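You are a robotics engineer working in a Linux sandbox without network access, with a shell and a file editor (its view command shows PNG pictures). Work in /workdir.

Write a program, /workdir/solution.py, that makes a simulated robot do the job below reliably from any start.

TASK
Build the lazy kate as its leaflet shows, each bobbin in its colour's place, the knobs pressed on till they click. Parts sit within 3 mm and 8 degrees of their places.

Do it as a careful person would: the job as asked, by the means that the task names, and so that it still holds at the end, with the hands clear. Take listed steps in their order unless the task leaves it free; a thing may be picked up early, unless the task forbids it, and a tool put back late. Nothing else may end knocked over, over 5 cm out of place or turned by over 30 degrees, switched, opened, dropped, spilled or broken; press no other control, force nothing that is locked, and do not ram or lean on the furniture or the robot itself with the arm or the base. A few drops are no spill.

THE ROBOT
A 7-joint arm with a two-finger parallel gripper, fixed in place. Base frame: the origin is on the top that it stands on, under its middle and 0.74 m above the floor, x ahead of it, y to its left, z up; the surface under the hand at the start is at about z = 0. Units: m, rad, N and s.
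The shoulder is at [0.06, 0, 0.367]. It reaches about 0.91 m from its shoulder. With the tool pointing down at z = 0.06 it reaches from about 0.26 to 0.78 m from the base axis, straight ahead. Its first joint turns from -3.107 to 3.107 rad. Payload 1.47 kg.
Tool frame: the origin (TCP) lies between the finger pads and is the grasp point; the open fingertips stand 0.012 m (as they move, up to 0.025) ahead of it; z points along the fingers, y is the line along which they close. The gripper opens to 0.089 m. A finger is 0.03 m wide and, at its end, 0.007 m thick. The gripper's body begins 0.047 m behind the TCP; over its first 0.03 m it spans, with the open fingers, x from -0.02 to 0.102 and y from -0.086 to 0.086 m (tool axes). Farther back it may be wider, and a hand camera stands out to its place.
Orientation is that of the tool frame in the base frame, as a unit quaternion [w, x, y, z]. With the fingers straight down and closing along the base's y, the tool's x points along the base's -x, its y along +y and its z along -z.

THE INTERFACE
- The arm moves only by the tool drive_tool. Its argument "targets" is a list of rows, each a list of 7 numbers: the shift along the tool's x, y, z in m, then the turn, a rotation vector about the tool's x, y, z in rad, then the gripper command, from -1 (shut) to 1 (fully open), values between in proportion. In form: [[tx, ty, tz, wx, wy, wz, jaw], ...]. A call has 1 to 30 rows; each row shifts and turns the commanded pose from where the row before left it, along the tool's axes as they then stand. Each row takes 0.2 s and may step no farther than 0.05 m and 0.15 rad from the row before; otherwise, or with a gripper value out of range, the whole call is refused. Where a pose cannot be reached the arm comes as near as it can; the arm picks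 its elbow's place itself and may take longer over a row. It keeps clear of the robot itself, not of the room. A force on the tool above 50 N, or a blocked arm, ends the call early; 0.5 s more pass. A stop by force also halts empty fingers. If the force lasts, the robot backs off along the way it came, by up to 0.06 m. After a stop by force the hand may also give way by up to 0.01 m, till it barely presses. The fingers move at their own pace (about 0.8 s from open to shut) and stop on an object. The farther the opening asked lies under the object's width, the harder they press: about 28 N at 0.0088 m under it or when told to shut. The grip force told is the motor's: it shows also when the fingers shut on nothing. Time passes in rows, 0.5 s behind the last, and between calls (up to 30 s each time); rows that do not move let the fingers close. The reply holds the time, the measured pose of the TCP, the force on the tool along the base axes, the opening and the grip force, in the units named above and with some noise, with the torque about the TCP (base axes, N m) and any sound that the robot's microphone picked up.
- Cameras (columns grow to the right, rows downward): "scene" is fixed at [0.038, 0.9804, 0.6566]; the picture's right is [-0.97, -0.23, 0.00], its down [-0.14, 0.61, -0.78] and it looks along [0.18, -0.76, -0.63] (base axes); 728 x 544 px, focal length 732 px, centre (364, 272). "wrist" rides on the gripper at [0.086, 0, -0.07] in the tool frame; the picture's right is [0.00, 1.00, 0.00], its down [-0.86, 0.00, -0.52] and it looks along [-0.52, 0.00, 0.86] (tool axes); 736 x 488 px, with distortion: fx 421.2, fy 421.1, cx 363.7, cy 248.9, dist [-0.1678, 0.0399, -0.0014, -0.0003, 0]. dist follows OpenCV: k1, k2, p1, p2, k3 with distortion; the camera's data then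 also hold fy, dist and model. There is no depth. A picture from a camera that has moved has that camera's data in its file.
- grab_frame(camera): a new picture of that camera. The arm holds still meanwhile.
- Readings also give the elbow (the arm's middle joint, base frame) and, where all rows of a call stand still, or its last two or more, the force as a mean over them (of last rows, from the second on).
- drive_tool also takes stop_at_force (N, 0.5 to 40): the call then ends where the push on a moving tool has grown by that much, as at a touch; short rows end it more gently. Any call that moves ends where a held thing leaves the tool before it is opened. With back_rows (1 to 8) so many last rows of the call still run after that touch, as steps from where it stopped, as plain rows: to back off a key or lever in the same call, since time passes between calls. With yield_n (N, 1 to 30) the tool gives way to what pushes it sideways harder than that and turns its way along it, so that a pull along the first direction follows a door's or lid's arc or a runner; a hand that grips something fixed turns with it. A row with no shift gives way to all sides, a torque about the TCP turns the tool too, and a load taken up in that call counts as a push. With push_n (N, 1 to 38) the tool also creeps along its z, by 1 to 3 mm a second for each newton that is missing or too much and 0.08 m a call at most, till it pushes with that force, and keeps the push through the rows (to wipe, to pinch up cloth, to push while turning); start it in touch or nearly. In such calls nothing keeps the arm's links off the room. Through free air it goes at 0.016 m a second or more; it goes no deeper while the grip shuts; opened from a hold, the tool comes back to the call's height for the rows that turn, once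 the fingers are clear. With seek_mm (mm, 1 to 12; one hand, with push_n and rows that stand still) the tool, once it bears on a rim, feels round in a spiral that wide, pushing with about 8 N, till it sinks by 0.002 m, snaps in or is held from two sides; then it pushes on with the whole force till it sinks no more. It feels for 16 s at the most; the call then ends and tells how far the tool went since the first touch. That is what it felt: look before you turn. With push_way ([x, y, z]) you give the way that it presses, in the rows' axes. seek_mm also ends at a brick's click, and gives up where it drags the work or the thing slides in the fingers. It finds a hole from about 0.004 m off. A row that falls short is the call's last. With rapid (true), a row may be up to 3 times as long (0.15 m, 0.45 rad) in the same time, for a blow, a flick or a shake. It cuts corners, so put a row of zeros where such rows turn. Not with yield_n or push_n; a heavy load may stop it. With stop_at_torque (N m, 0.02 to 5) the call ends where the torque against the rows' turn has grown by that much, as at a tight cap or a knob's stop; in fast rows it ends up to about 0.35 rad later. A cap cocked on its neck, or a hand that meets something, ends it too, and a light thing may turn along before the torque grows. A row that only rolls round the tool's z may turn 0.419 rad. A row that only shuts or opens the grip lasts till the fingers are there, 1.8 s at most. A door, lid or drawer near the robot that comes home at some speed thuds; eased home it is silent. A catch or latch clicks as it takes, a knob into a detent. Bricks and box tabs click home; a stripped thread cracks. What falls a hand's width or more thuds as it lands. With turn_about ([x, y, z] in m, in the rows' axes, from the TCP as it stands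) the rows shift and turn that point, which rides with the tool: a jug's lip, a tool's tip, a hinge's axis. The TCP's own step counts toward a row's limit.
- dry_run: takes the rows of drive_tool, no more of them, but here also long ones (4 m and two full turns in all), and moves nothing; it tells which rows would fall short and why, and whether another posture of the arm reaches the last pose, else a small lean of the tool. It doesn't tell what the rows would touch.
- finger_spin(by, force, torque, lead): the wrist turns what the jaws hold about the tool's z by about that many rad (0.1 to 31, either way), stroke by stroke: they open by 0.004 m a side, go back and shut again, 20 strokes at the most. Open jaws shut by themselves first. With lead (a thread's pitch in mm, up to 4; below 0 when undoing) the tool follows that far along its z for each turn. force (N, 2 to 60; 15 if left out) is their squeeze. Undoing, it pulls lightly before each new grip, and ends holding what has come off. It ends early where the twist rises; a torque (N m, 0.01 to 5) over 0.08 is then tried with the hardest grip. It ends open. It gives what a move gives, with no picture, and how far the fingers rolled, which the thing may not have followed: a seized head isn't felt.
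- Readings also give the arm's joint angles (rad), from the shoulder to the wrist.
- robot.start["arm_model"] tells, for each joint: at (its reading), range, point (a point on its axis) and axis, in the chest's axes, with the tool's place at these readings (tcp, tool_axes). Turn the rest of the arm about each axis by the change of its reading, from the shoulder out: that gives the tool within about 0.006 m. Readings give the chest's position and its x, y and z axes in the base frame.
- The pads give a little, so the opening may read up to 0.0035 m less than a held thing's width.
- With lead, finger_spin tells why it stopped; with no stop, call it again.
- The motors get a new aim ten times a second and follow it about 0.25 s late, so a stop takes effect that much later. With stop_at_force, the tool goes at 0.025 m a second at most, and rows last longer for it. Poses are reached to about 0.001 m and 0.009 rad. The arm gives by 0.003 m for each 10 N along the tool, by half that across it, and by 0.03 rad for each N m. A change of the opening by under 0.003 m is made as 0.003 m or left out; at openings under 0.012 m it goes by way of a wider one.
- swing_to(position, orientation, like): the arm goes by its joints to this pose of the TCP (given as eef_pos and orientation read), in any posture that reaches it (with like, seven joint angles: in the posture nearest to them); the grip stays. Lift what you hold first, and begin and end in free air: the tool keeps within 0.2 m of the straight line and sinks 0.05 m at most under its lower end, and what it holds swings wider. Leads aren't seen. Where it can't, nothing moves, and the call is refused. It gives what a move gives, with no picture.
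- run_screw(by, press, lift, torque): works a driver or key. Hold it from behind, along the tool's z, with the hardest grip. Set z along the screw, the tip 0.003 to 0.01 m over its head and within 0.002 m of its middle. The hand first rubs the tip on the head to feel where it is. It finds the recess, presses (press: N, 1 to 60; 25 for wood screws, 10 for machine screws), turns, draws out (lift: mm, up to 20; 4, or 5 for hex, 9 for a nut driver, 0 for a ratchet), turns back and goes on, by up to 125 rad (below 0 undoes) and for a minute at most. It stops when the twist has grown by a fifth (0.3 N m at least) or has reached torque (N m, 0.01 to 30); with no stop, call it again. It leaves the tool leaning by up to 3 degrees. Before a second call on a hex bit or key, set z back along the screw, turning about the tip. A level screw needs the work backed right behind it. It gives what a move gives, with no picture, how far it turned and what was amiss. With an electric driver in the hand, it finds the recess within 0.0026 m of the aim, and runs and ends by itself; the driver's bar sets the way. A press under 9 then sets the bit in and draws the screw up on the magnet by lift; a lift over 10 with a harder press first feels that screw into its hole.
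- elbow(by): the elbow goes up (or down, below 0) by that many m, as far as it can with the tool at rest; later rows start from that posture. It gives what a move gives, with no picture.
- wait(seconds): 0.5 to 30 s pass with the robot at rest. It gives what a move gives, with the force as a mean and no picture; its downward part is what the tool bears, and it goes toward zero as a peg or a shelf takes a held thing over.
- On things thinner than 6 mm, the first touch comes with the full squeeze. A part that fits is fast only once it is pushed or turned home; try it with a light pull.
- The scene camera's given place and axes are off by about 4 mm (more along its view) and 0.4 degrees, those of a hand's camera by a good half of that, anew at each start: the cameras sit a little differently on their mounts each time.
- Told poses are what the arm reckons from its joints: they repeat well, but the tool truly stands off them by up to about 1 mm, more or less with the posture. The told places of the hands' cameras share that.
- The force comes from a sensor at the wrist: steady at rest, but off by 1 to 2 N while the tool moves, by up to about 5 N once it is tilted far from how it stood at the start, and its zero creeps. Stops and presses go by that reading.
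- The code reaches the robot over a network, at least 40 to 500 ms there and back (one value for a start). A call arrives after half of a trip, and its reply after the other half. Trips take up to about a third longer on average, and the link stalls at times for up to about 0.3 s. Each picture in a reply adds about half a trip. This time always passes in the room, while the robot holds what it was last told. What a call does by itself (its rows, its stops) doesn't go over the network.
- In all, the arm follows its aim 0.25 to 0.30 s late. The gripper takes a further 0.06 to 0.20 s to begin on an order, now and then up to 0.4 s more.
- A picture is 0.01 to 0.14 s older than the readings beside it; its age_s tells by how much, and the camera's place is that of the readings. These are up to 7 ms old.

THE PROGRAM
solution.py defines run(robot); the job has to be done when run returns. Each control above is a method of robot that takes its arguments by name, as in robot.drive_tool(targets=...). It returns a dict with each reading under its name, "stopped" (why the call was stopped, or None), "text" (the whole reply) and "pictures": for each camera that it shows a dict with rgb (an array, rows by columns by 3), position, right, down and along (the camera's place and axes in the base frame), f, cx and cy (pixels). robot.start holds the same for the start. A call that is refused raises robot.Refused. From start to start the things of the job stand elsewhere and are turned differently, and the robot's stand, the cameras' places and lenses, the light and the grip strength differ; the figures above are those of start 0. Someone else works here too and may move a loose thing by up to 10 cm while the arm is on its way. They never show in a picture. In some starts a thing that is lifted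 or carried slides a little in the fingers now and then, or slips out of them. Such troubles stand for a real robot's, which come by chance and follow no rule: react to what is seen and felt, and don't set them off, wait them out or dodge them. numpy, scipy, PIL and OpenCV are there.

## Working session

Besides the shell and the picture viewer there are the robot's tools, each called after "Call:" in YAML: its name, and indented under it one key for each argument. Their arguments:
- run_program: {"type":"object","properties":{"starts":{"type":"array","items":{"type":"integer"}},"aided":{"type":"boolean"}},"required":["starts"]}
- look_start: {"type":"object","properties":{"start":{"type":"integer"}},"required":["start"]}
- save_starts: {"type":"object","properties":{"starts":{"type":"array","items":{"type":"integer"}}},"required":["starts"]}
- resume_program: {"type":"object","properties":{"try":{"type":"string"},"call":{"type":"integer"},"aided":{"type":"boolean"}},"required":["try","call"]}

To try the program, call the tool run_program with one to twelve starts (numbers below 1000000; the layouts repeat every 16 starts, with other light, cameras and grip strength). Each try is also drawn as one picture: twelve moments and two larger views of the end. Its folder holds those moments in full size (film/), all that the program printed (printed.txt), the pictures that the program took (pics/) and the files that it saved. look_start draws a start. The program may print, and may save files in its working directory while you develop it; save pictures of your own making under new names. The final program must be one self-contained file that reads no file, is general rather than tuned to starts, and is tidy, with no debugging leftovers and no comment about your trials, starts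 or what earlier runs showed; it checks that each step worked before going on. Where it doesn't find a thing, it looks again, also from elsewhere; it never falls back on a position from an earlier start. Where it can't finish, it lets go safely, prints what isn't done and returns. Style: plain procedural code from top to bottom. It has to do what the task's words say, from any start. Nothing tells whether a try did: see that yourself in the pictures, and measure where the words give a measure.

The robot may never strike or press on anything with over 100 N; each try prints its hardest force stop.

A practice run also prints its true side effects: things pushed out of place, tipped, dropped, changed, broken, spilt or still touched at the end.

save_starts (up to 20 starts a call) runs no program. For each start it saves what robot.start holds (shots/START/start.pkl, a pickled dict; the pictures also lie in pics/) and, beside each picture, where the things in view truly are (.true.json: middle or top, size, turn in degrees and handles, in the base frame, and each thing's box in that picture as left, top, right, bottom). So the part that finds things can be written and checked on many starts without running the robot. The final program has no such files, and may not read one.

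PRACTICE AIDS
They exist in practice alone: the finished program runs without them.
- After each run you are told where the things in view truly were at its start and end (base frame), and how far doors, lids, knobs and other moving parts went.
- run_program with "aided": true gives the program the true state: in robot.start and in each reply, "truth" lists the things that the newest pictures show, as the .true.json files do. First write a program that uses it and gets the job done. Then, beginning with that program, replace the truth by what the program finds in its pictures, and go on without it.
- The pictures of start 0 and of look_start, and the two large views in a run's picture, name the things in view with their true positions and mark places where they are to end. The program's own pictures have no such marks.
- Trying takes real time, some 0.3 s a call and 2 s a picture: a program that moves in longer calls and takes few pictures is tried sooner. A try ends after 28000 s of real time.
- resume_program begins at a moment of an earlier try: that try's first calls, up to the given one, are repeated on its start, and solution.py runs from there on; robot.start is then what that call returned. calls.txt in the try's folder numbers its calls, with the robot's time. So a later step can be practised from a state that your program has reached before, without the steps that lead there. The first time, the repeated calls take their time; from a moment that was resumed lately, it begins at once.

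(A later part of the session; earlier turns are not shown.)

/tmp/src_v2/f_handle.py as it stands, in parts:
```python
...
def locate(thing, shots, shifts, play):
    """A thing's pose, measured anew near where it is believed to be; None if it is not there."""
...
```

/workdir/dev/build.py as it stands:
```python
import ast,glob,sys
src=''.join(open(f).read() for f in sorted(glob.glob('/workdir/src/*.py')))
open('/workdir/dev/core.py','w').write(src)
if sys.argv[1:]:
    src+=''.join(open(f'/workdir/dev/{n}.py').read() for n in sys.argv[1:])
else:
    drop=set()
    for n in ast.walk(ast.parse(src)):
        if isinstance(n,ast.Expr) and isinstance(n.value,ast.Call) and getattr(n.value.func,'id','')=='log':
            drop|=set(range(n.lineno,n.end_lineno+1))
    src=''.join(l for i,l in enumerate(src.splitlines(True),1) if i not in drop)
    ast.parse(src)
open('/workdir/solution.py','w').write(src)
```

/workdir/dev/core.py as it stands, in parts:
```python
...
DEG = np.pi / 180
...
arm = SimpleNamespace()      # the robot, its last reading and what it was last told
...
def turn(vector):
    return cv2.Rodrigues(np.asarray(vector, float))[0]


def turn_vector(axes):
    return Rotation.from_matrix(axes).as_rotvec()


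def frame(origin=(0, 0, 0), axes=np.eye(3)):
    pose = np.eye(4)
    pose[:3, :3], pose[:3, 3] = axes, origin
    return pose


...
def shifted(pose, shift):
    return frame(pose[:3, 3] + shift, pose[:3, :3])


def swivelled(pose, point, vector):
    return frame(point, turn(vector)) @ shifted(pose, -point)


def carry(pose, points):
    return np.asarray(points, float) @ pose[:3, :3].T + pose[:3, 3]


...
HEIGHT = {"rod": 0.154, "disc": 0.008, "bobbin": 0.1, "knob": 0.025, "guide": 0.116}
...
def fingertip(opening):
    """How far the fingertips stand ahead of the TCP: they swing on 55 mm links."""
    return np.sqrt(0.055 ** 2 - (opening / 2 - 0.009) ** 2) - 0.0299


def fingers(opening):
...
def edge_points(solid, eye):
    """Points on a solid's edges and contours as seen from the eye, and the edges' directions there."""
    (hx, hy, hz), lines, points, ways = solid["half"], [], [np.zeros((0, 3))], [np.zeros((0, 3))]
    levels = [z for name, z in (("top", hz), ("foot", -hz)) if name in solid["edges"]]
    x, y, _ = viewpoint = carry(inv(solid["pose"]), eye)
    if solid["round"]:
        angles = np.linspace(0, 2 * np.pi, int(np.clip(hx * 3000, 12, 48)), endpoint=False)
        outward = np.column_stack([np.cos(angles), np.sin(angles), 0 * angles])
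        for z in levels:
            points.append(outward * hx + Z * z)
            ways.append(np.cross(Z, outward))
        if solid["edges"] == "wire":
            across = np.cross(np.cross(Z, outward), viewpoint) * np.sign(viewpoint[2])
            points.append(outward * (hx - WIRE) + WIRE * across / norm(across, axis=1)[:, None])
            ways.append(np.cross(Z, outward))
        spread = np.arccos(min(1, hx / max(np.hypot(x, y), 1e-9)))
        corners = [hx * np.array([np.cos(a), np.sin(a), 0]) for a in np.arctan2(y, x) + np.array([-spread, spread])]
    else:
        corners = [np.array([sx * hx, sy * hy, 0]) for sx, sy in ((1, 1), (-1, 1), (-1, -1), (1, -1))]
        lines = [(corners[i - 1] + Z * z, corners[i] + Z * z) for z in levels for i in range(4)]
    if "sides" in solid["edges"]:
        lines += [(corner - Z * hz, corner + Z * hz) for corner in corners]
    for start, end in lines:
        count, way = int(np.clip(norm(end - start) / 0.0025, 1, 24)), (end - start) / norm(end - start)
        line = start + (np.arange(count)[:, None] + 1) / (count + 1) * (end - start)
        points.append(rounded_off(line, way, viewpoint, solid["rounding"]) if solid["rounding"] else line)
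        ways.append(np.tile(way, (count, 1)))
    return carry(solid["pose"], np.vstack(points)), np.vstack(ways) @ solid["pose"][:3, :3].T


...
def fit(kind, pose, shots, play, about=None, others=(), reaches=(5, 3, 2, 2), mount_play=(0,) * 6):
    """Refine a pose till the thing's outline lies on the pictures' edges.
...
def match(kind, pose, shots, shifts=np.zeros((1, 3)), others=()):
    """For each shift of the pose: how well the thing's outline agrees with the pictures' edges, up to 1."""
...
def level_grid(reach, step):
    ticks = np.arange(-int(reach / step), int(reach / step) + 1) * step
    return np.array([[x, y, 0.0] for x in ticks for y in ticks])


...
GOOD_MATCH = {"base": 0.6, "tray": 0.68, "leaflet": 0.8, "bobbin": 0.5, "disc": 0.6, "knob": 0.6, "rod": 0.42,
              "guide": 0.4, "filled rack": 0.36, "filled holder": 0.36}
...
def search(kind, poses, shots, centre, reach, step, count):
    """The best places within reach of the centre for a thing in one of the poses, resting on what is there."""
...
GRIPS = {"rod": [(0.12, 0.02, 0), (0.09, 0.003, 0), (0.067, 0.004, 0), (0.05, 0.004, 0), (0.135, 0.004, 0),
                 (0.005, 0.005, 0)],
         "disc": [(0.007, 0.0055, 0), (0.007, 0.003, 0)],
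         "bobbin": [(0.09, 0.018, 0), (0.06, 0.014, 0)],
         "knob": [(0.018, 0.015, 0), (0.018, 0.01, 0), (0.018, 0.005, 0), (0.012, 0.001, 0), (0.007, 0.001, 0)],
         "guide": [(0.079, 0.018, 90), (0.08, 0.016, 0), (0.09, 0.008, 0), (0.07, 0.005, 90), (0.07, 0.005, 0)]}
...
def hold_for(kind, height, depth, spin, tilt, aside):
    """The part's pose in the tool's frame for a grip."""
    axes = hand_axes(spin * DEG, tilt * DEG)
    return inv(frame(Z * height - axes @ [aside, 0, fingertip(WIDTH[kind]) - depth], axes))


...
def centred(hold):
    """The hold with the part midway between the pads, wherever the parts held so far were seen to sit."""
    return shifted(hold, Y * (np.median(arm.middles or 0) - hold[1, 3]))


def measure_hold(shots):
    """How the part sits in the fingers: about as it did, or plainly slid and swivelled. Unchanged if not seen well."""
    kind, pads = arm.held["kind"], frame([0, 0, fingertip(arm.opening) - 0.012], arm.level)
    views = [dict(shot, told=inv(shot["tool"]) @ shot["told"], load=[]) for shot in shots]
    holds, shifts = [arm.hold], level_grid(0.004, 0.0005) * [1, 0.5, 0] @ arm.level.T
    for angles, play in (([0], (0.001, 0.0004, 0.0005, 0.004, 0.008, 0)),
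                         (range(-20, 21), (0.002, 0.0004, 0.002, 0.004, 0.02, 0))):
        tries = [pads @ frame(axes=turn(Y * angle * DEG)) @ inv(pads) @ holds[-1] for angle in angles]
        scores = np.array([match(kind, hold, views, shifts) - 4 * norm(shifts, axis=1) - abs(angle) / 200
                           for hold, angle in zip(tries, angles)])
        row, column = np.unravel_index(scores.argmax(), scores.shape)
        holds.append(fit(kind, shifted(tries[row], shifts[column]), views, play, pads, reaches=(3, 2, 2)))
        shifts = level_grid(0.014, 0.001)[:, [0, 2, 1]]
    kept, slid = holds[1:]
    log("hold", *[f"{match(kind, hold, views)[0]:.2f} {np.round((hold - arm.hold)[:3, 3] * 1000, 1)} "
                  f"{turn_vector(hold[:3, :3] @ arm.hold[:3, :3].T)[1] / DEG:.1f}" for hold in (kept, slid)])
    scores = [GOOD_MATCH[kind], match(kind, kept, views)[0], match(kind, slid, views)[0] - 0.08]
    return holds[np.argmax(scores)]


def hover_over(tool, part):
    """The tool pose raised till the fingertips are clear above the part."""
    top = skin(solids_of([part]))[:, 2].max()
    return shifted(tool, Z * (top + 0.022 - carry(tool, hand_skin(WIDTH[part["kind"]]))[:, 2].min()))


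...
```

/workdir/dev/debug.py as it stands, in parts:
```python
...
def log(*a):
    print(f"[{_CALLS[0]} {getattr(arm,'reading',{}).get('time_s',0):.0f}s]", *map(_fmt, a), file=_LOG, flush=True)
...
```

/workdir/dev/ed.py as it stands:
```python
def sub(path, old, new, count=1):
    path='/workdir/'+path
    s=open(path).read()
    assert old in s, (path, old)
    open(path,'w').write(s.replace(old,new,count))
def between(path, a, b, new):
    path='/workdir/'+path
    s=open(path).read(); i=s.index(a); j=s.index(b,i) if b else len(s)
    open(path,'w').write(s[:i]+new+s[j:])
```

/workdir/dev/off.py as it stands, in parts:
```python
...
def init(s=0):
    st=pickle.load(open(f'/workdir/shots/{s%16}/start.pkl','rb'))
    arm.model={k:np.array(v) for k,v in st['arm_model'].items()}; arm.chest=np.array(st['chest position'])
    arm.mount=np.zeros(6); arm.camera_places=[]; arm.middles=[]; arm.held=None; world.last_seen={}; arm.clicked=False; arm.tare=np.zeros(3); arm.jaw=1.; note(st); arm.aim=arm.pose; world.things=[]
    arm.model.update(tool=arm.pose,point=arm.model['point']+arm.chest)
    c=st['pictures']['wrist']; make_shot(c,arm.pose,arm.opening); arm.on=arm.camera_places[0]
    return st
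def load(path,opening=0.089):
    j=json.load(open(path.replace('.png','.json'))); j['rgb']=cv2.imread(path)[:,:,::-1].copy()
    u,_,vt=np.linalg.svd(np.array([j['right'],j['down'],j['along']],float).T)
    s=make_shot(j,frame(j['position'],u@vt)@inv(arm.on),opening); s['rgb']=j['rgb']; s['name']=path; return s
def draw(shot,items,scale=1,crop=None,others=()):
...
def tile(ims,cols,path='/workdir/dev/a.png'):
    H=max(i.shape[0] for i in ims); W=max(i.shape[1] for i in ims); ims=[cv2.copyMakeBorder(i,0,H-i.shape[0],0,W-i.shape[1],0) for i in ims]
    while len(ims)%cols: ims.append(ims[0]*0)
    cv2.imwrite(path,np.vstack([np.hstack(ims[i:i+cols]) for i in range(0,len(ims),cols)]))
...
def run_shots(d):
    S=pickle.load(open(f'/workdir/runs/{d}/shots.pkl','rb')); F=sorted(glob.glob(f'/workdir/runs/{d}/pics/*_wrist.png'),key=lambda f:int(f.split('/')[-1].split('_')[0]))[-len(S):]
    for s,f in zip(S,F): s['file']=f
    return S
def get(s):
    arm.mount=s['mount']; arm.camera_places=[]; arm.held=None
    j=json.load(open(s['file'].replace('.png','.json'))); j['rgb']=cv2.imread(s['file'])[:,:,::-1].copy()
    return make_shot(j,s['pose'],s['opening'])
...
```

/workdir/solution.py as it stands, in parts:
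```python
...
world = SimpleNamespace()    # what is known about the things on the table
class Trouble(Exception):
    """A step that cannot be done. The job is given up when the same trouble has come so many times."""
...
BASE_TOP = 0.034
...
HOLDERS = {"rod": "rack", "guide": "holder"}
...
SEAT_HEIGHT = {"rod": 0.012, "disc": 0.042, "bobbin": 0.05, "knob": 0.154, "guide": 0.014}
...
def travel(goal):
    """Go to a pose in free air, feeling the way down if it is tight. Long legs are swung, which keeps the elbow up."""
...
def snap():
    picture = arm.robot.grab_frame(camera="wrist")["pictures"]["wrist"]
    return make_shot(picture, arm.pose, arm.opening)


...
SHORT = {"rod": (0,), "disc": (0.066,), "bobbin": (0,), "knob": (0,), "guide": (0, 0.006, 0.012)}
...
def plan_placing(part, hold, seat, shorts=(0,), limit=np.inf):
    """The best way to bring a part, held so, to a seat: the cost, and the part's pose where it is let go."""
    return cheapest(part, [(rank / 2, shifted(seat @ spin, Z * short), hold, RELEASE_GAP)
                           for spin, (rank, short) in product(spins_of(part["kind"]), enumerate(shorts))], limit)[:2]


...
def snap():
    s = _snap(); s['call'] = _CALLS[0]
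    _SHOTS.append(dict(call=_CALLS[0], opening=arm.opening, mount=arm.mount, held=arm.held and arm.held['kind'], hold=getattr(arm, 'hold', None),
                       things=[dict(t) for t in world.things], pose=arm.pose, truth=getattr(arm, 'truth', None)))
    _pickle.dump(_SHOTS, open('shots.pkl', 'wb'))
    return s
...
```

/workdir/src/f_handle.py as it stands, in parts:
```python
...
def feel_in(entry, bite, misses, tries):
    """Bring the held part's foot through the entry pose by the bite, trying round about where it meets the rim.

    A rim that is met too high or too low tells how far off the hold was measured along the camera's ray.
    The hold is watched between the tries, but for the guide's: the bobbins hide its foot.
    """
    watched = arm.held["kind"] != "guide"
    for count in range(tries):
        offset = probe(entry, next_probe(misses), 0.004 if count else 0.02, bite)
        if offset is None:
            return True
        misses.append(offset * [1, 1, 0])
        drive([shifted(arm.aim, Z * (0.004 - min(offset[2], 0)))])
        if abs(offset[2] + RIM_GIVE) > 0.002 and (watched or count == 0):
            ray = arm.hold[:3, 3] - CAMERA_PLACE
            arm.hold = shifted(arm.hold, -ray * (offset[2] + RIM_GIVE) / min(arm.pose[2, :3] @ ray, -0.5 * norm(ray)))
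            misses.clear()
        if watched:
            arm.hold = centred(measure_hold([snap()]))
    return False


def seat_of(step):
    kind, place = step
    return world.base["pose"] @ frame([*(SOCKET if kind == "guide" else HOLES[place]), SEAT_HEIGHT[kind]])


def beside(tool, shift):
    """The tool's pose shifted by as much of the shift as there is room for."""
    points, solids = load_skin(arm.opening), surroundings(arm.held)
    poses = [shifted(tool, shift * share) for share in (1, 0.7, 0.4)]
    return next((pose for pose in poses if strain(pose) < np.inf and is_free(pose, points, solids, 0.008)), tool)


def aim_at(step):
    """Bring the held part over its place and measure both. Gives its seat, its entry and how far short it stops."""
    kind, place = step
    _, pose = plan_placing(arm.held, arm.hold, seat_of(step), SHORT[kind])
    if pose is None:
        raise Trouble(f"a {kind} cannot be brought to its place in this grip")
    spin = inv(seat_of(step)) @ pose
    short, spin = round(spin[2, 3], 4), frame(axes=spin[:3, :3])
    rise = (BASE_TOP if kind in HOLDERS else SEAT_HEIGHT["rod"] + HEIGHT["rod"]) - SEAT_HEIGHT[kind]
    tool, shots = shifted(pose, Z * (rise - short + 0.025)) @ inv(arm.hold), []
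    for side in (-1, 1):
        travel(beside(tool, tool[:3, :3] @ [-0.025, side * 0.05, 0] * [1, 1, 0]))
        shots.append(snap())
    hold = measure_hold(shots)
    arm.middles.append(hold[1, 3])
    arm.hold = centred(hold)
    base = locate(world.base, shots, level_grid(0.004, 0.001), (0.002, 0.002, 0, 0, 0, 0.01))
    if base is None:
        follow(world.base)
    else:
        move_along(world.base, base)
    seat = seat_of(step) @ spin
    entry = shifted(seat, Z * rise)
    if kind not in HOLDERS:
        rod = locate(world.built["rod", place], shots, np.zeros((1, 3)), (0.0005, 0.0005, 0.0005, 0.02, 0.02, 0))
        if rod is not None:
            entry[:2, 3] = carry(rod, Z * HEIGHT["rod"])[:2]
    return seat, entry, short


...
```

View /workdir/runs/032_start208/film.png

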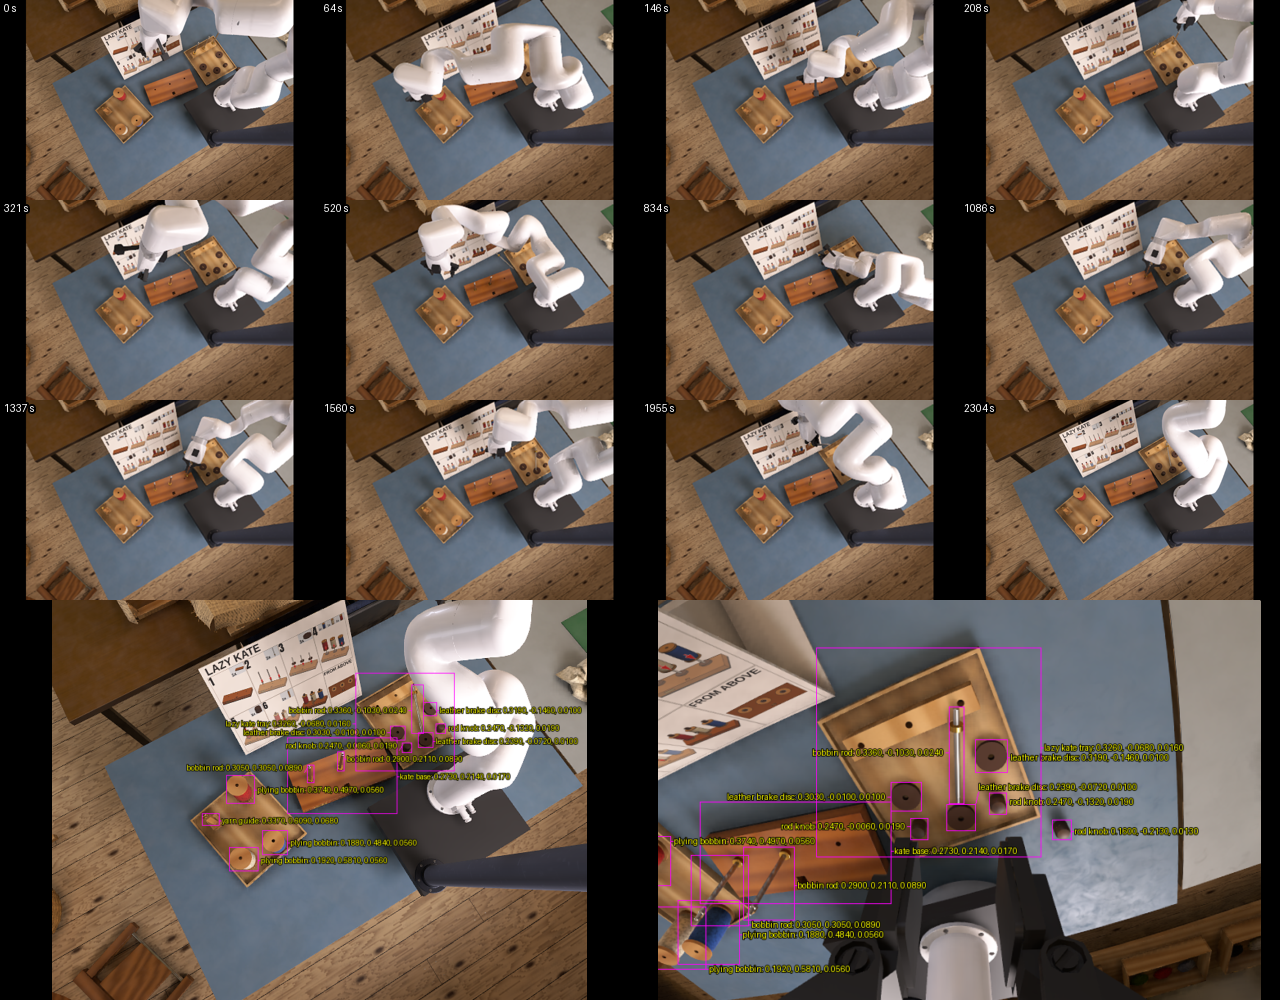

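```bash
cd /workdir/dev; cat > t208.py <<'EOF'
from off import *
import core
core.log=lambda *a: print(*a)
init(0)
S=run_shots('032_start208'); arm.mount=S[-1]['mount']
F=sorted(glob.glob('/workdir/runs/031_start208/pics/*_wrist.png'),key=lambda f:int(f.split('/')[-1].split('_')[0]))
hold=hold_for('rod',*GRIPS['rod'][0],0,0); hold[1,3]=0.0006
sh=[load(F[i],0.007) for i in (30,31,34,35)]
arm.held=dict(kind='rod'); arm.hold=hold; arm.opening=.007; arm.level=np.eye(3)
H=[]
for v in (sh[:2],sh[2:],sh[2:3],sh[3:]): H.append(measure_hold(v))
ims=[draw(s,[('rod',s['tool']@h)],scale=2)[:,480:980] for s,h in ((sh[0],H[0]),(sh[2],H[1]),(sh[3],H[1]),(sh[3],H[3]))]
tile(ims,4)
EOF
python3 t208.py
```

```text
hold 0.82 [ 1.6 -0.8  0.2] -0.3 0.82 [-0.1 -0.8  3.6] -1.1
hold 0.25 [ 3.7 -1.7 -0. ] -0.0 0.25 [ 3.3 -1.8 -0.2] -0.1
hold 0.17 [2.  0.5 0. ] 0.0 0.17 [1.8 0.4 2.2] 0.2
hold 0.33 [ 3.5 -1.8 -0. ] -0.1 0.34 [ 2.6 -1.9  1.8] -0.3
```

View /workdir/dev/a.png

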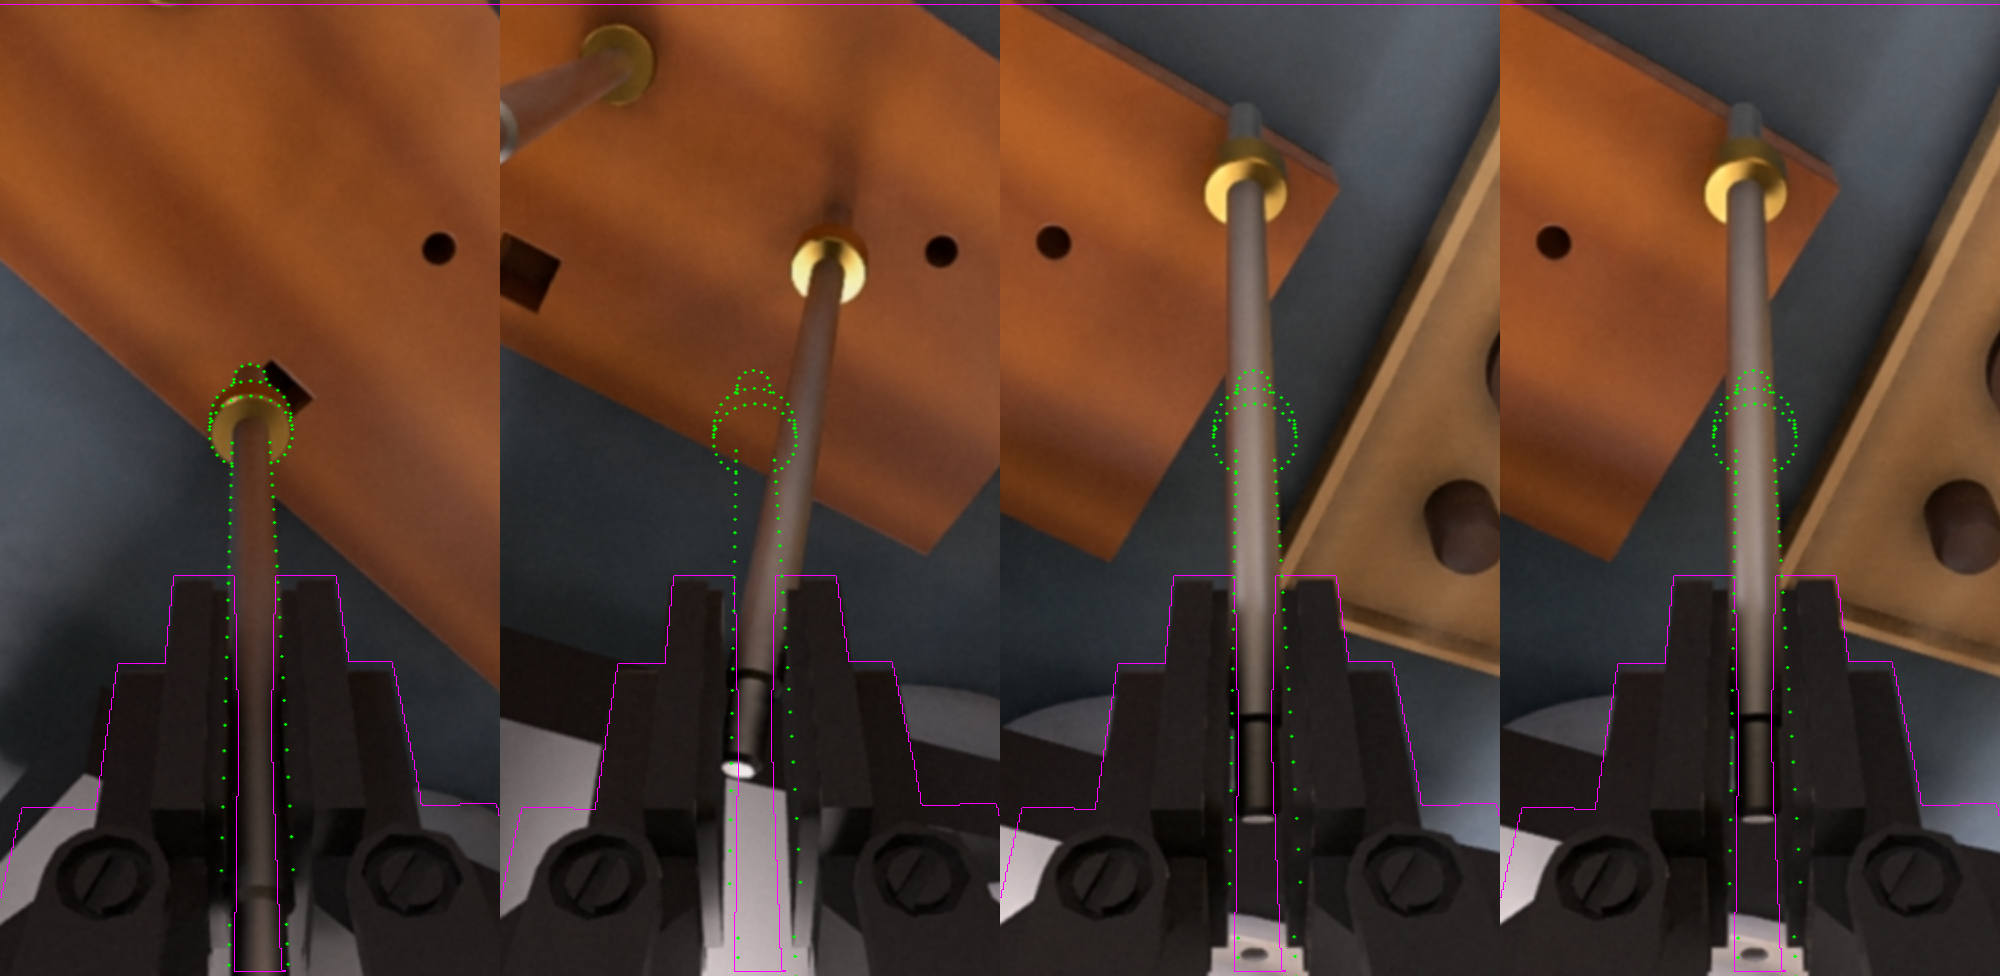

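```bash
cd /workdir; python3 - <<'EOF'
import glob,re,collections,numpy as np
side=collections.defaultdict(list); inpl=collections.defaultdict(list); ad=[]
for f in sorted(glob.glob('runs/0[12]*/log.txt')):
    if int(f[5:8])<19: continue
    L=open(f).read().splitlines(); k=None
    for i,l in enumerate(L):
        m=re.search(r"STEP \('(\w+)'",l)
        if m:k=m[1]
        m=re.search(r"\] hold ([\d.-]+) \[(.*?)\] (\S+) ([\d.-]+) \[(.*?)\] (\S+)",l)
        if m and k:
            s=i+1<len(L) and 'locate base' in L[i+1]
            (side if s else inpl)[k].append((float(m[1]),float(m[4])))
            G={"bobbin": 0.5, "disc": 0.6, "knob": 0.6, "rod": 0.42,"guide": 0.4}[k]
            if k!='guide' and float(m[4])-.08>max(float(m[1]),G): ad.append((f[5:-8],k,'side' if s else 'inpl',l.split('] ',1)[1], next((x.split('] ',1)[1][:36] for x in L[i+1:] if ' probe ' in x),'')))
for n,D in (('side',side),('in place',inpl)):
    for k,v in D.items():
        v=np.array(v); print(n,k,len(v),'best-of-two pct',np.round(np.percentile(v.max(1),[0,1,2,5,25,50]),2))
for a in ad: print(*a)
EOF
```

```text
side rod 99 best-of-two pct [0.12 0.52 0.67 0.7  0.76 0.79]
side disc 90 best-of-two pct [0.75 0.76 0.77 0.78 0.81 0.84]
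side bobbin 92 best-of-two pct [0.37 0.42 0.53 0.71 0.78 0.81]
side knob 89 best-of-two pct [0.62 0.66 0.68 0.69 0.74 0.78]
side guide 43 best-of-two pct [0.48 0.48 0.49 0.59 0.76 0.84]
in place knob 34 best-of-two pct [0.63 0.64 0.64 0.66 0.73 0.76]
in place rod 17 best-of-two pct [0.71 0.71 0.72 0.73 0.76 0.79]
in place guide 107 best-of-two pct [-0.04 -0.04 -0.03  0.02  0.51  0.65]
021_start66 disc side hold 0.58 [-0.8  0.  -0.1] 0.2 0.89 [ 1.6 -0.1 -4. ] -0.3 probe True [0.68, 0.03, -18.2]
021_start67 rod side hold 0.34 [-4.4  0.8  0. ] -0.0 0.72 [-11.9   0.5   0.2] -2.0 probe False [-0.03, -0.6, -1.47]
021_start67 rod side hold 0.19 [-0.8  1.1 -0.1] -0.1 0.77 [-25.8   0.4  -1.4] -12.2 probe False [-0.0, 1.32, -3.79]
021_start67 rod side hold 0.19 [-1.5  1.3 -0. ] -0.0 0.78 [-29.5   0.4  -2.9] -14.5 probe True [0.23, 0.13, -16.7]
021_start67 disc side hold 0.64 [-0.5 -0.9 -0.2] -0.3 0.84 [-2.5 -0.7  1.1] -4.2 probe True [-0.53, 0.05, -18.05]
024_start61 rod inpl hold 0.53 [5.8 0.6 0.1] 0.4 0.79 [8.6 0.6 4.3] 1.1 probe True [-0.45, 0.2, -18.53]
024_start61 bobbin side hold 0.76 [0.2 0.1 0.6] -0.4 0.86 [-0.5  0.2  2.2] 0.7 probe True [-0.5, -0.25, -18.87]
024_start77 rod inpl hold 0.66 [-1.   0.8 -0.1] -0.1 0.76 [-7.7  0.8  8.1] -5.1 probe False [-0.32, -0.17, -10.07]
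024_start77 rod inpl hold 0.67 [ 0.2  0.3 -0. ] -0.1 0.79 [-3.4  0.3  1.7] -3.2 probe True [0.11, -0.75, -18.23]
025_start84 rod side hold 0.46 [ 4.1 -0.2  0.1] 0.1 0.84 [ 2.  -0.1 13.2] -1.1 probe True [0.31, 0.35, -17.57]
025_start94 disc side hold 0.56 [-2.  -0.3 -0. ] 0.2 0.86 [ 1.  -0.2 -4.5] -0.2 probe True [0.67, -0.35, -17.8]
029_start204 rod side hold 0.42 [4.5 0.3 0.1] 0.2 0.68 [ 1.4  0.4 15.9] -1.2 probe False [-0.01, 0.14, 6.82] 3
029_start204 rod inpl hold 0.69 [-0.5  0.2 -0. ] 0.2 0.79 [-0.2  0.3  0.1] 1.2 probe False [1.52, 0.72, -0.89] 3
029_start204 bobbin side hold 0.56 [1.7 0.5 0.5] -0.7 0.82 [0.6 0.2 4.5] 0.2 probe True [0.35, -0.34, -18.38] 3
```

```bash
cd /workdir; cat > /tmp/e2.py <<'EOF'
import sys; sys.path.insert(0,'/workdir/dev')
from ed import *
sub('src/a_model.py','''        for z in levels:
            points.append(outward * hx + Z * z)
            ways.append(np.cross(Z, outward))
''','''        for z in levels:
            is_end_on = abs(viewpoint[2] - z) < 0.07 * np.hypot(x, y)
            rim = outward[outward @ viewpoint > 0] if is_end_on else outward
            points.append(rim * hx + Z * z)
            ways.append(np.cross(Z, rim))
''')
between('src/f_handle.py','def measure_hold(','def hover_over','''def pinched(hold, shifts):
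    """Those shifts of a hold that leave the part's axis between the pads."""
    axis = carry(hold, np.outer(np.linspace(0, HEIGHT[arm.held["kind"]], 40), Z)) - Z * (fingertip(arm.opening) - 0.02)
    beyond = np.abs(axis + shifts[:, None])[..., [0, 2]] - (0.015, 0.02)
    return shifts[beyond.max(2).min(1) < 0.003]


def refit_hold(hold, views, angles, shifts, play):
    """The best match and hold among the swivels about the pads and the shifts of a hold, refined."""
    kind, pads, found = arm.held["kind"], frame(Z * (fingertip(arm.opening) - 0.012), arm.level), [(-1, hold)]
    for angle in angles:
        tried = swivelled(hold, pads[:3, 3], Y * angle * DEG)
        slides = pinched(tried, shifts)
        if len(slides):
            scores = match(kind, tried, views, slides) - 4 * norm(slides, axis=1) - abs(angle) / 200
            found.append((scores.max(), shifted(tried, slides[scores.argmax()])))
    hold = fit(kind, max(found, key=first)[1], views, play, pads, reaches=(3, 2, 2))
    return match(kind, hold, views)[0], hold


def measure_hold(shots):
    """Measure how the part sits in the fingers. Tells whether it is seen to sit about as it did."""
    views = [dict(shot, told=inv(shot["tool"]) @ shot["told"], load=[]) for shot in shots]
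    good, nudges = GOOD_MATCH[arm.held["kind"]], level_grid(0.004, 0.0005) * [1, 0.5, 0] @ arm.level.T
    score, kept = refit_hold(arm.hold, views, [0], nudges, (0.001, 0.0004, 0.0005, 0.004, 0.008, 0))
    for angles, reach in ((range(-20, 21), 0.014), (range(-50, 51, 2), 0.045)):
        slid_score, slid = refit_hold(kept, views, angles, level_grid(reach, 0.001)[:, [0, 2, 1]],
                                      (0.002, 0.0004, 0.002, 0.004, 0.02, 0))
        log("hold", *[f"{s:.2f} {np.round((hold - arm.hold)[:3, 3] * 1000, 1)} "
                      f"{turn_vector(hold[:3, :3] @ arm.hold[:3, :3].T)[1] / DEG:.1f}" for s, hold in ((score, kept), (slid_score, slid))])
        if slid_score - 0.08 > max(score, good + 0.1):
            arm.hold = centred(slid)
            return False
        if score > good + 0.1:
            break
    if score > good:
        arm.middles.append(kept[1, 3])
        arm.hold = centred(kept)
    return score > good


''')
EOF
python3 /tmp/e2.py; python3 dev/build.py debug; cd dev; cat > t209.py <<'EOF'
from off import *
import core,re
LOG=[]; core.log=lambda *a: LOG.append(' '.join(map(str,a)))
init(0)
S=run_shots('032_start208'); B={s['call']:s for s in S}
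def go(v,hold,level=np.eye(3),kind='rod',op=.007):
    arm.held=dict(kind=kind); arm.hold=hold; arm.opening=op; arm.level=level; arm.middles=[hold[1,3]]; LOG.clear(); t=time.time()
    r=measure_hold(v); print(r,f'{time.time()-t:.1f}s',*LOG,sep=' | '); arm.held=None; return arm.hold
lv=turn(Y*np.arctan2(-.74,.67))
go([get(B[247]),get(B[250])],B[250]['hold'],lv)
for c in (257,262,266): go([get(B[c])],B[257]['hold'],lv)
go([get(B[277]),get(B[280])],B[280]['hold'],lv)
F=sorted(glob.glob('/workdir/runs/031_start208/pics/*_wrist.png'),key=lambda f:int(f.split('/')[-1].split('_')[0]))
hold=hold_for('rod',*GRIPS['rod'][0],0,0); hold[1,3]=-0.0003
sh=[load(F[i],0.007) for i in (30,31,34,35)]
H=[go(v,hold) for v in (sh[:2],sh[2:],sh[2:3],sh[3:])]
ims=[draw(s,[('rod',s['tool']@h)],scale=2)[:,480:980] for s,h in ((sh[0],H[0]),(sh[2],H[1]),(sh[3],H[1]),(sh[3],H[3]))]
tile(ims,4)
EOF
python3 t209.py
```

```text
False | 0.6s | hold 0.71 [-0.1  0.8  0.6] -0.3 0.79 [-1.8  1.   4.7] 4.9
True | 0.3s | hold 0.59 [-0.   0.   0.4] -0.2 0.66 [-1.1  0.1  3.5] 5.4
False | 0.4s | hold 0.58 [ 0.1 -0.1  0.3] -0.1 0.67 [-1.3  0.1  4.1] 5.3
False | 0.4s | hold 0.58 [0.3 0.1 0.6] -0.1 0.67 [-1.3  0.3  4.2] 5.3
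True | 0.3s | hold 0.84 [0.4 0.1 0.3] 0.0 0.86 [ 1.9  0.4 -3. ] -5.3
True | 0.8s | hold 0.81 [1.6 0.2 0.2] 0.0 0.80 [-0.9  0.5  5.6] 0.0
False | 5.3s | hold 0.25 [ 0.8 -1.9 -0. ] -0.0 0.24 [ 0.7 -2.   0.1] -0.0 | hold 0.25 [ 0.8 -1.9 -0. ] -0.0 0.24 [ 0.7 -2.   0.1] -0.0
False | 2.5s | hold 0.17 [2.6 0.3 0. ] 0.0 0.17 [4.  0.2 0.1] 1.1 | hold 0.17 [2.6 0.3 0. ] 0.0 0.17 [3.4 0.2 0.2] 0.2
False | 2.5s | hold 0.35 [ 1.  -1.9 -0. ] -0.1 0.44 [-3.1 -1.6 14.2] 0.3 | hold 0.35 [ 1.  -1.9 -0. ] -0.1 0.43 [-4.4 -1.7 14.1] -0.2
```

```bash
cd /workdir; cat > /tmp/e3.py <<'EOF'
import sys; sys.path.insert(0,'/workdir/dev')
from ed import *
between('src/f_handle.py','def measure_hold(','def hover_over','''def measure_hold(shots):
    """Measure how the part sits in the fingers. Tells whether it is seen to sit about as it did.

    A slide or swivel along the camera's ray hardly shows, so one is believed only if it fits far better.
    """
    views = [dict(shot, told=inv(shot["tool"]) @ shot["told"], load=[]) for shot in shots]
    good, nudges = GOOD_MATCH[arm.held["kind"]], level_grid(0.004, 0.0005) * [1, 0.5, 0] @ arm.level.T
    score, kept = refit_hold(arm.hold, views, [0], nudges, (0.001, 0.0004, 0.0005, 0.004, 0.008, 0))
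    searches = [(kept, range(-20, 21), 0.014), (arm.hold, range(-50, 51, 2), 0.045)]
    for start, angles, reach in searches[:1 if score > good + 0.1 else 2]:
        slid_score, slid = refit_hold(start, views, angles, level_grid(reach, 0.001)[:, [0, 2, 1]],
                                      (0.002, 0.0004, 0.002, 0.004, 0.02, 0))
        log("hold", *[f"{s:.2f} {np.round((hold - arm.hold)[:3, 3] * 1000, 1)} "
                      f"{turn_vector(hold[:3, :3] @ arm.hold[:3, :3].T)[1] / DEG:.1f}" for s, hold in ((score, kept), (slid_score, slid))])
        if slid_score - 0.13 > max(score, good):
            arm.hold = centred(slid)
            return False
    if score > good:
        arm.middles.append(kept[1, 3])
        arm.hold = centred(kept)
    return score > good


''')
sub('src/f_handle.py','- 4 * norm(slides, axis=1) - abs(angle) / 200','- 2 * norm(slides, axis=1) - abs(angle) / 300')
EOF
python3 /tmp/e3.py; python3 dev/build.py debug; cd dev; python3 t209.py
```

```text
True | 0.7s | hold 0.71 [-0.1  0.8  0.6] -0.3 0.79 [-1.8  1.   4.7] 4.9
True | 0.3s | hold 0.59 [-0.   0.   0.4] -0.2 0.66 [-1.1  0.1  3.5] 5.4
True | 0.4s | hold 0.58 [ 0.1 -0.1  0.3] -0.1 0.67 [-1.3  0.1  4.1] 5.3
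True | 0.4s | hold 0.58 [0.3 0.1 0.6] -0.1 0.67 [-1.3  0.3  4.2] 5.3
True | 0.3s | hold 0.84 [0.4 0.1 0.3] 0.0 0.86 [ 1.9  0.4 -3. ] -5.3
True | 0.8s | hold 0.81 [1.6 0.2 0.2] 0.0 0.80 [-0.9  0.5  5.6] 0.0
False | 5.0s | hold 0.25 [ 0.8 -1.9 -0. ] -0.0 0.29 [-3.4 -1.9 13.2] -0.4 | hold 0.25 [ 0.8 -1.9 -0. ] -0.0 0.25 [ 5.8  0.7 -1.1] -0.1
False | 2.6s | hold 0.17 [2.6 0.3 0. ] 0.0 0.17 [4.  0.2 0.1] 1.1 | hold 0.17 [2.6 0.3 0. ] 0.0 0.25 [-110.9   -0.2    2.5] -45.5
False | 2.6s | hold 0.35 [ 1.  -1.9 -0. ] -0.1 0.44 [-3.1 -1.6 14.2] 0.3 | hold 0.35 [ 1.  -1.9 -0. ] -0.1 0.79 [61.4 -0.7 13.9] 24.2
```

View /workdir/dev/a.png

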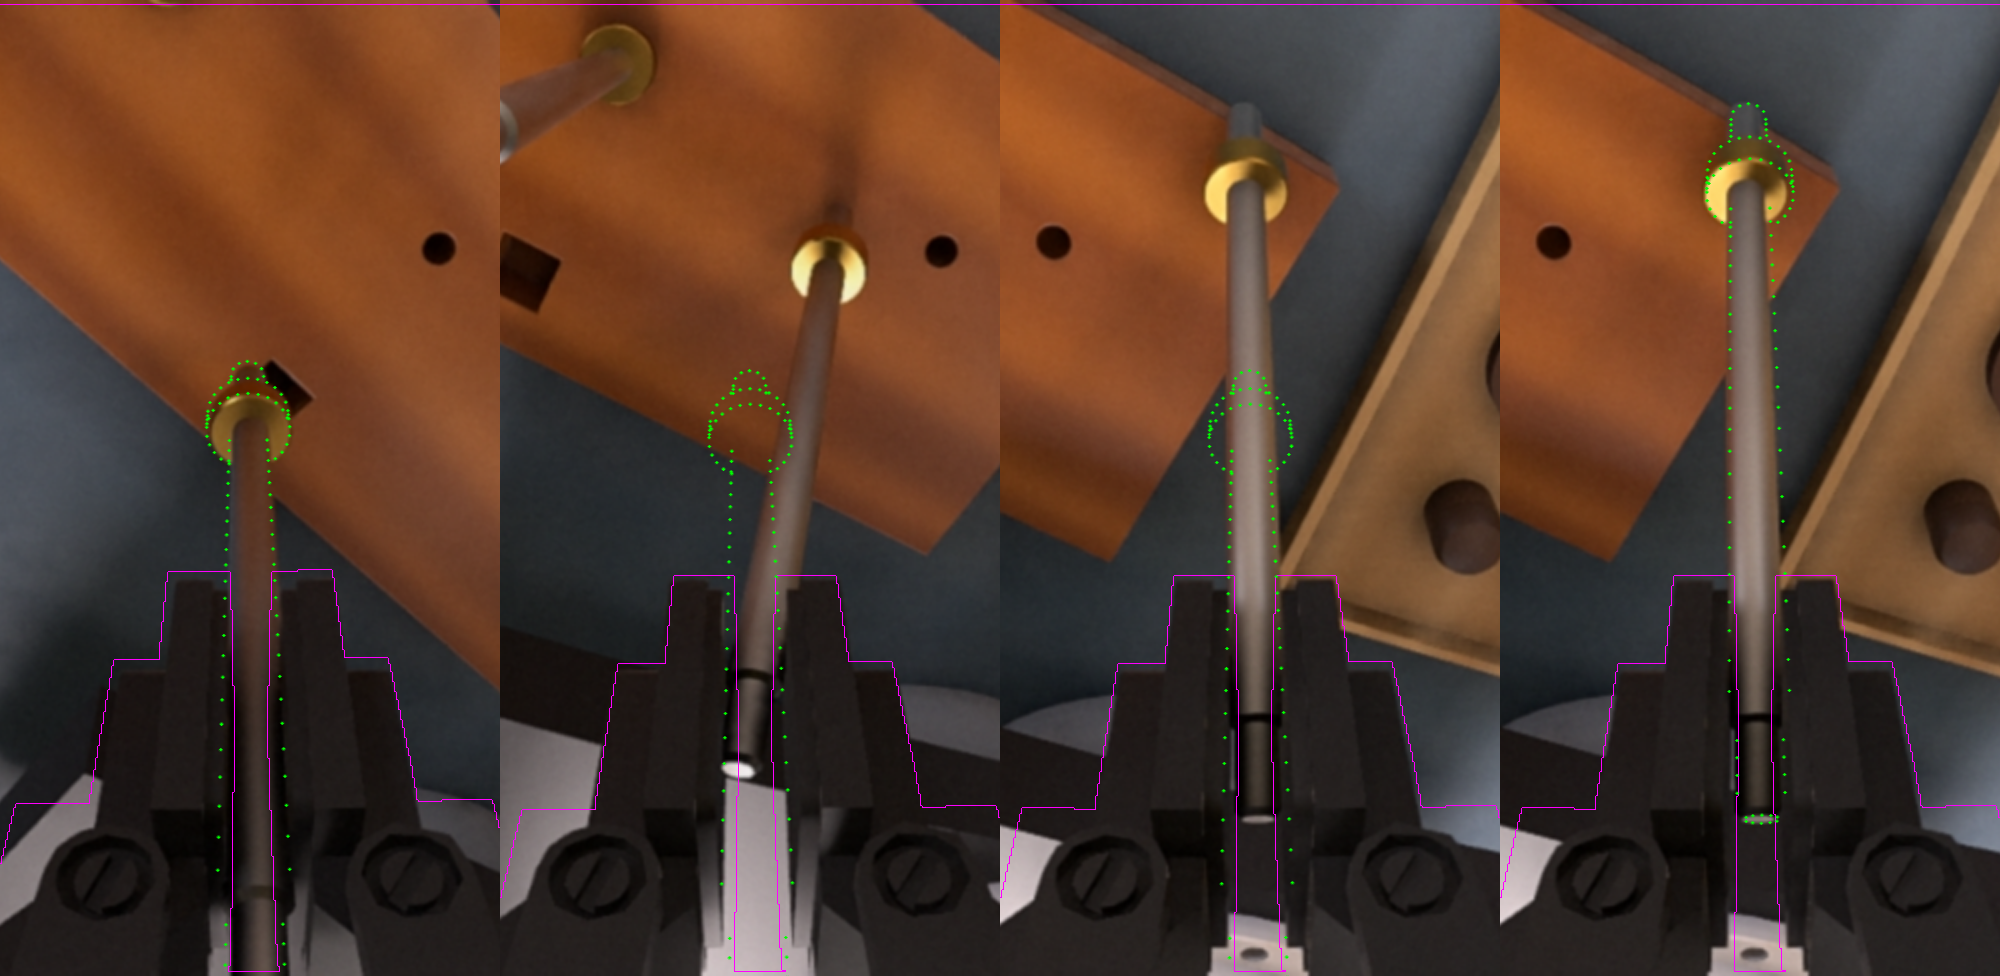

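```bash
cd /workdir; cat > /tmp/e4.py <<'EOF'
import sys; sys.path.insert(0,'/workdir/dev')
from ed import *
sub('src/f_handle.py','            arm.hold = centred(measure_hold([snap()]))\n','            measure_hold([snap()])\n')
between('src/f_handle.py','def aim_at(','    base = locate(world.base, shots','''def aim_at(step):
    """Bring the held part over its place and measure both, again from higher up if it has moved in the fingers.

    Gives its seat, its entry and how far short of the seat it is to be let go.
    """
    kind, place = step
    rise = (BASE_TOP if kind in HOLDERS else SEAT_HEIGHT["rod"] + HEIGHT["rod"]) - SEAT_HEIGHT[kind]
    for room in (0.025, 0.05, 0.05):
        _, pose = plan_placing(arm.held, arm.hold, seat_of(step), SHORT[kind])
        if pose is None:
            raise Trouble(f"a {kind} cannot be brought to its place in this grip")
        spin = inv(seat_of(step)) @ pose
        short, spin = round(spin[2, 3], 4), frame(axes=spin[:3, :3])
        tool, shots = shifted(pose, Z * (rise - short + room)) @ inv(arm.hold), []
        for side in (-1, 1):
            travel(beside(tool, tool[:3, :3] @ [-0.025, side * 0.05, 0] * [1, 1, 0]))
            shots.append(snap())
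        if measure_hold(shots):
            break
''')
EOF
python3 /tmp/e4.py; cat > dev/x_rods.py <<'EOF'
_KINDS=('rod',); _LIMIT[0]=1500
_do=do_step
def do_step(step):
    if step[0]!='rod': raise KeyboardInterrupt
    _do(step)
_put=put
def put(step):
    log('PUT hold',arm.hold[:3,3]*1000,'axis',arm.hold[:3,2],'level',arm.level[:,2])
    _put(step)
_run2=run
def run(robot):
    try: _run2(robot)
    except KeyboardInterrupt: print('RODS DONE')
EOF
python3 dev/build.py; python3 dev/lint.py; awk 'length>120' solution.py; python3 dev/build.py debug slipper x_rods
```

```text
unused top: ['run']
arm never read set() never set set()
world never read set() never set set()
```

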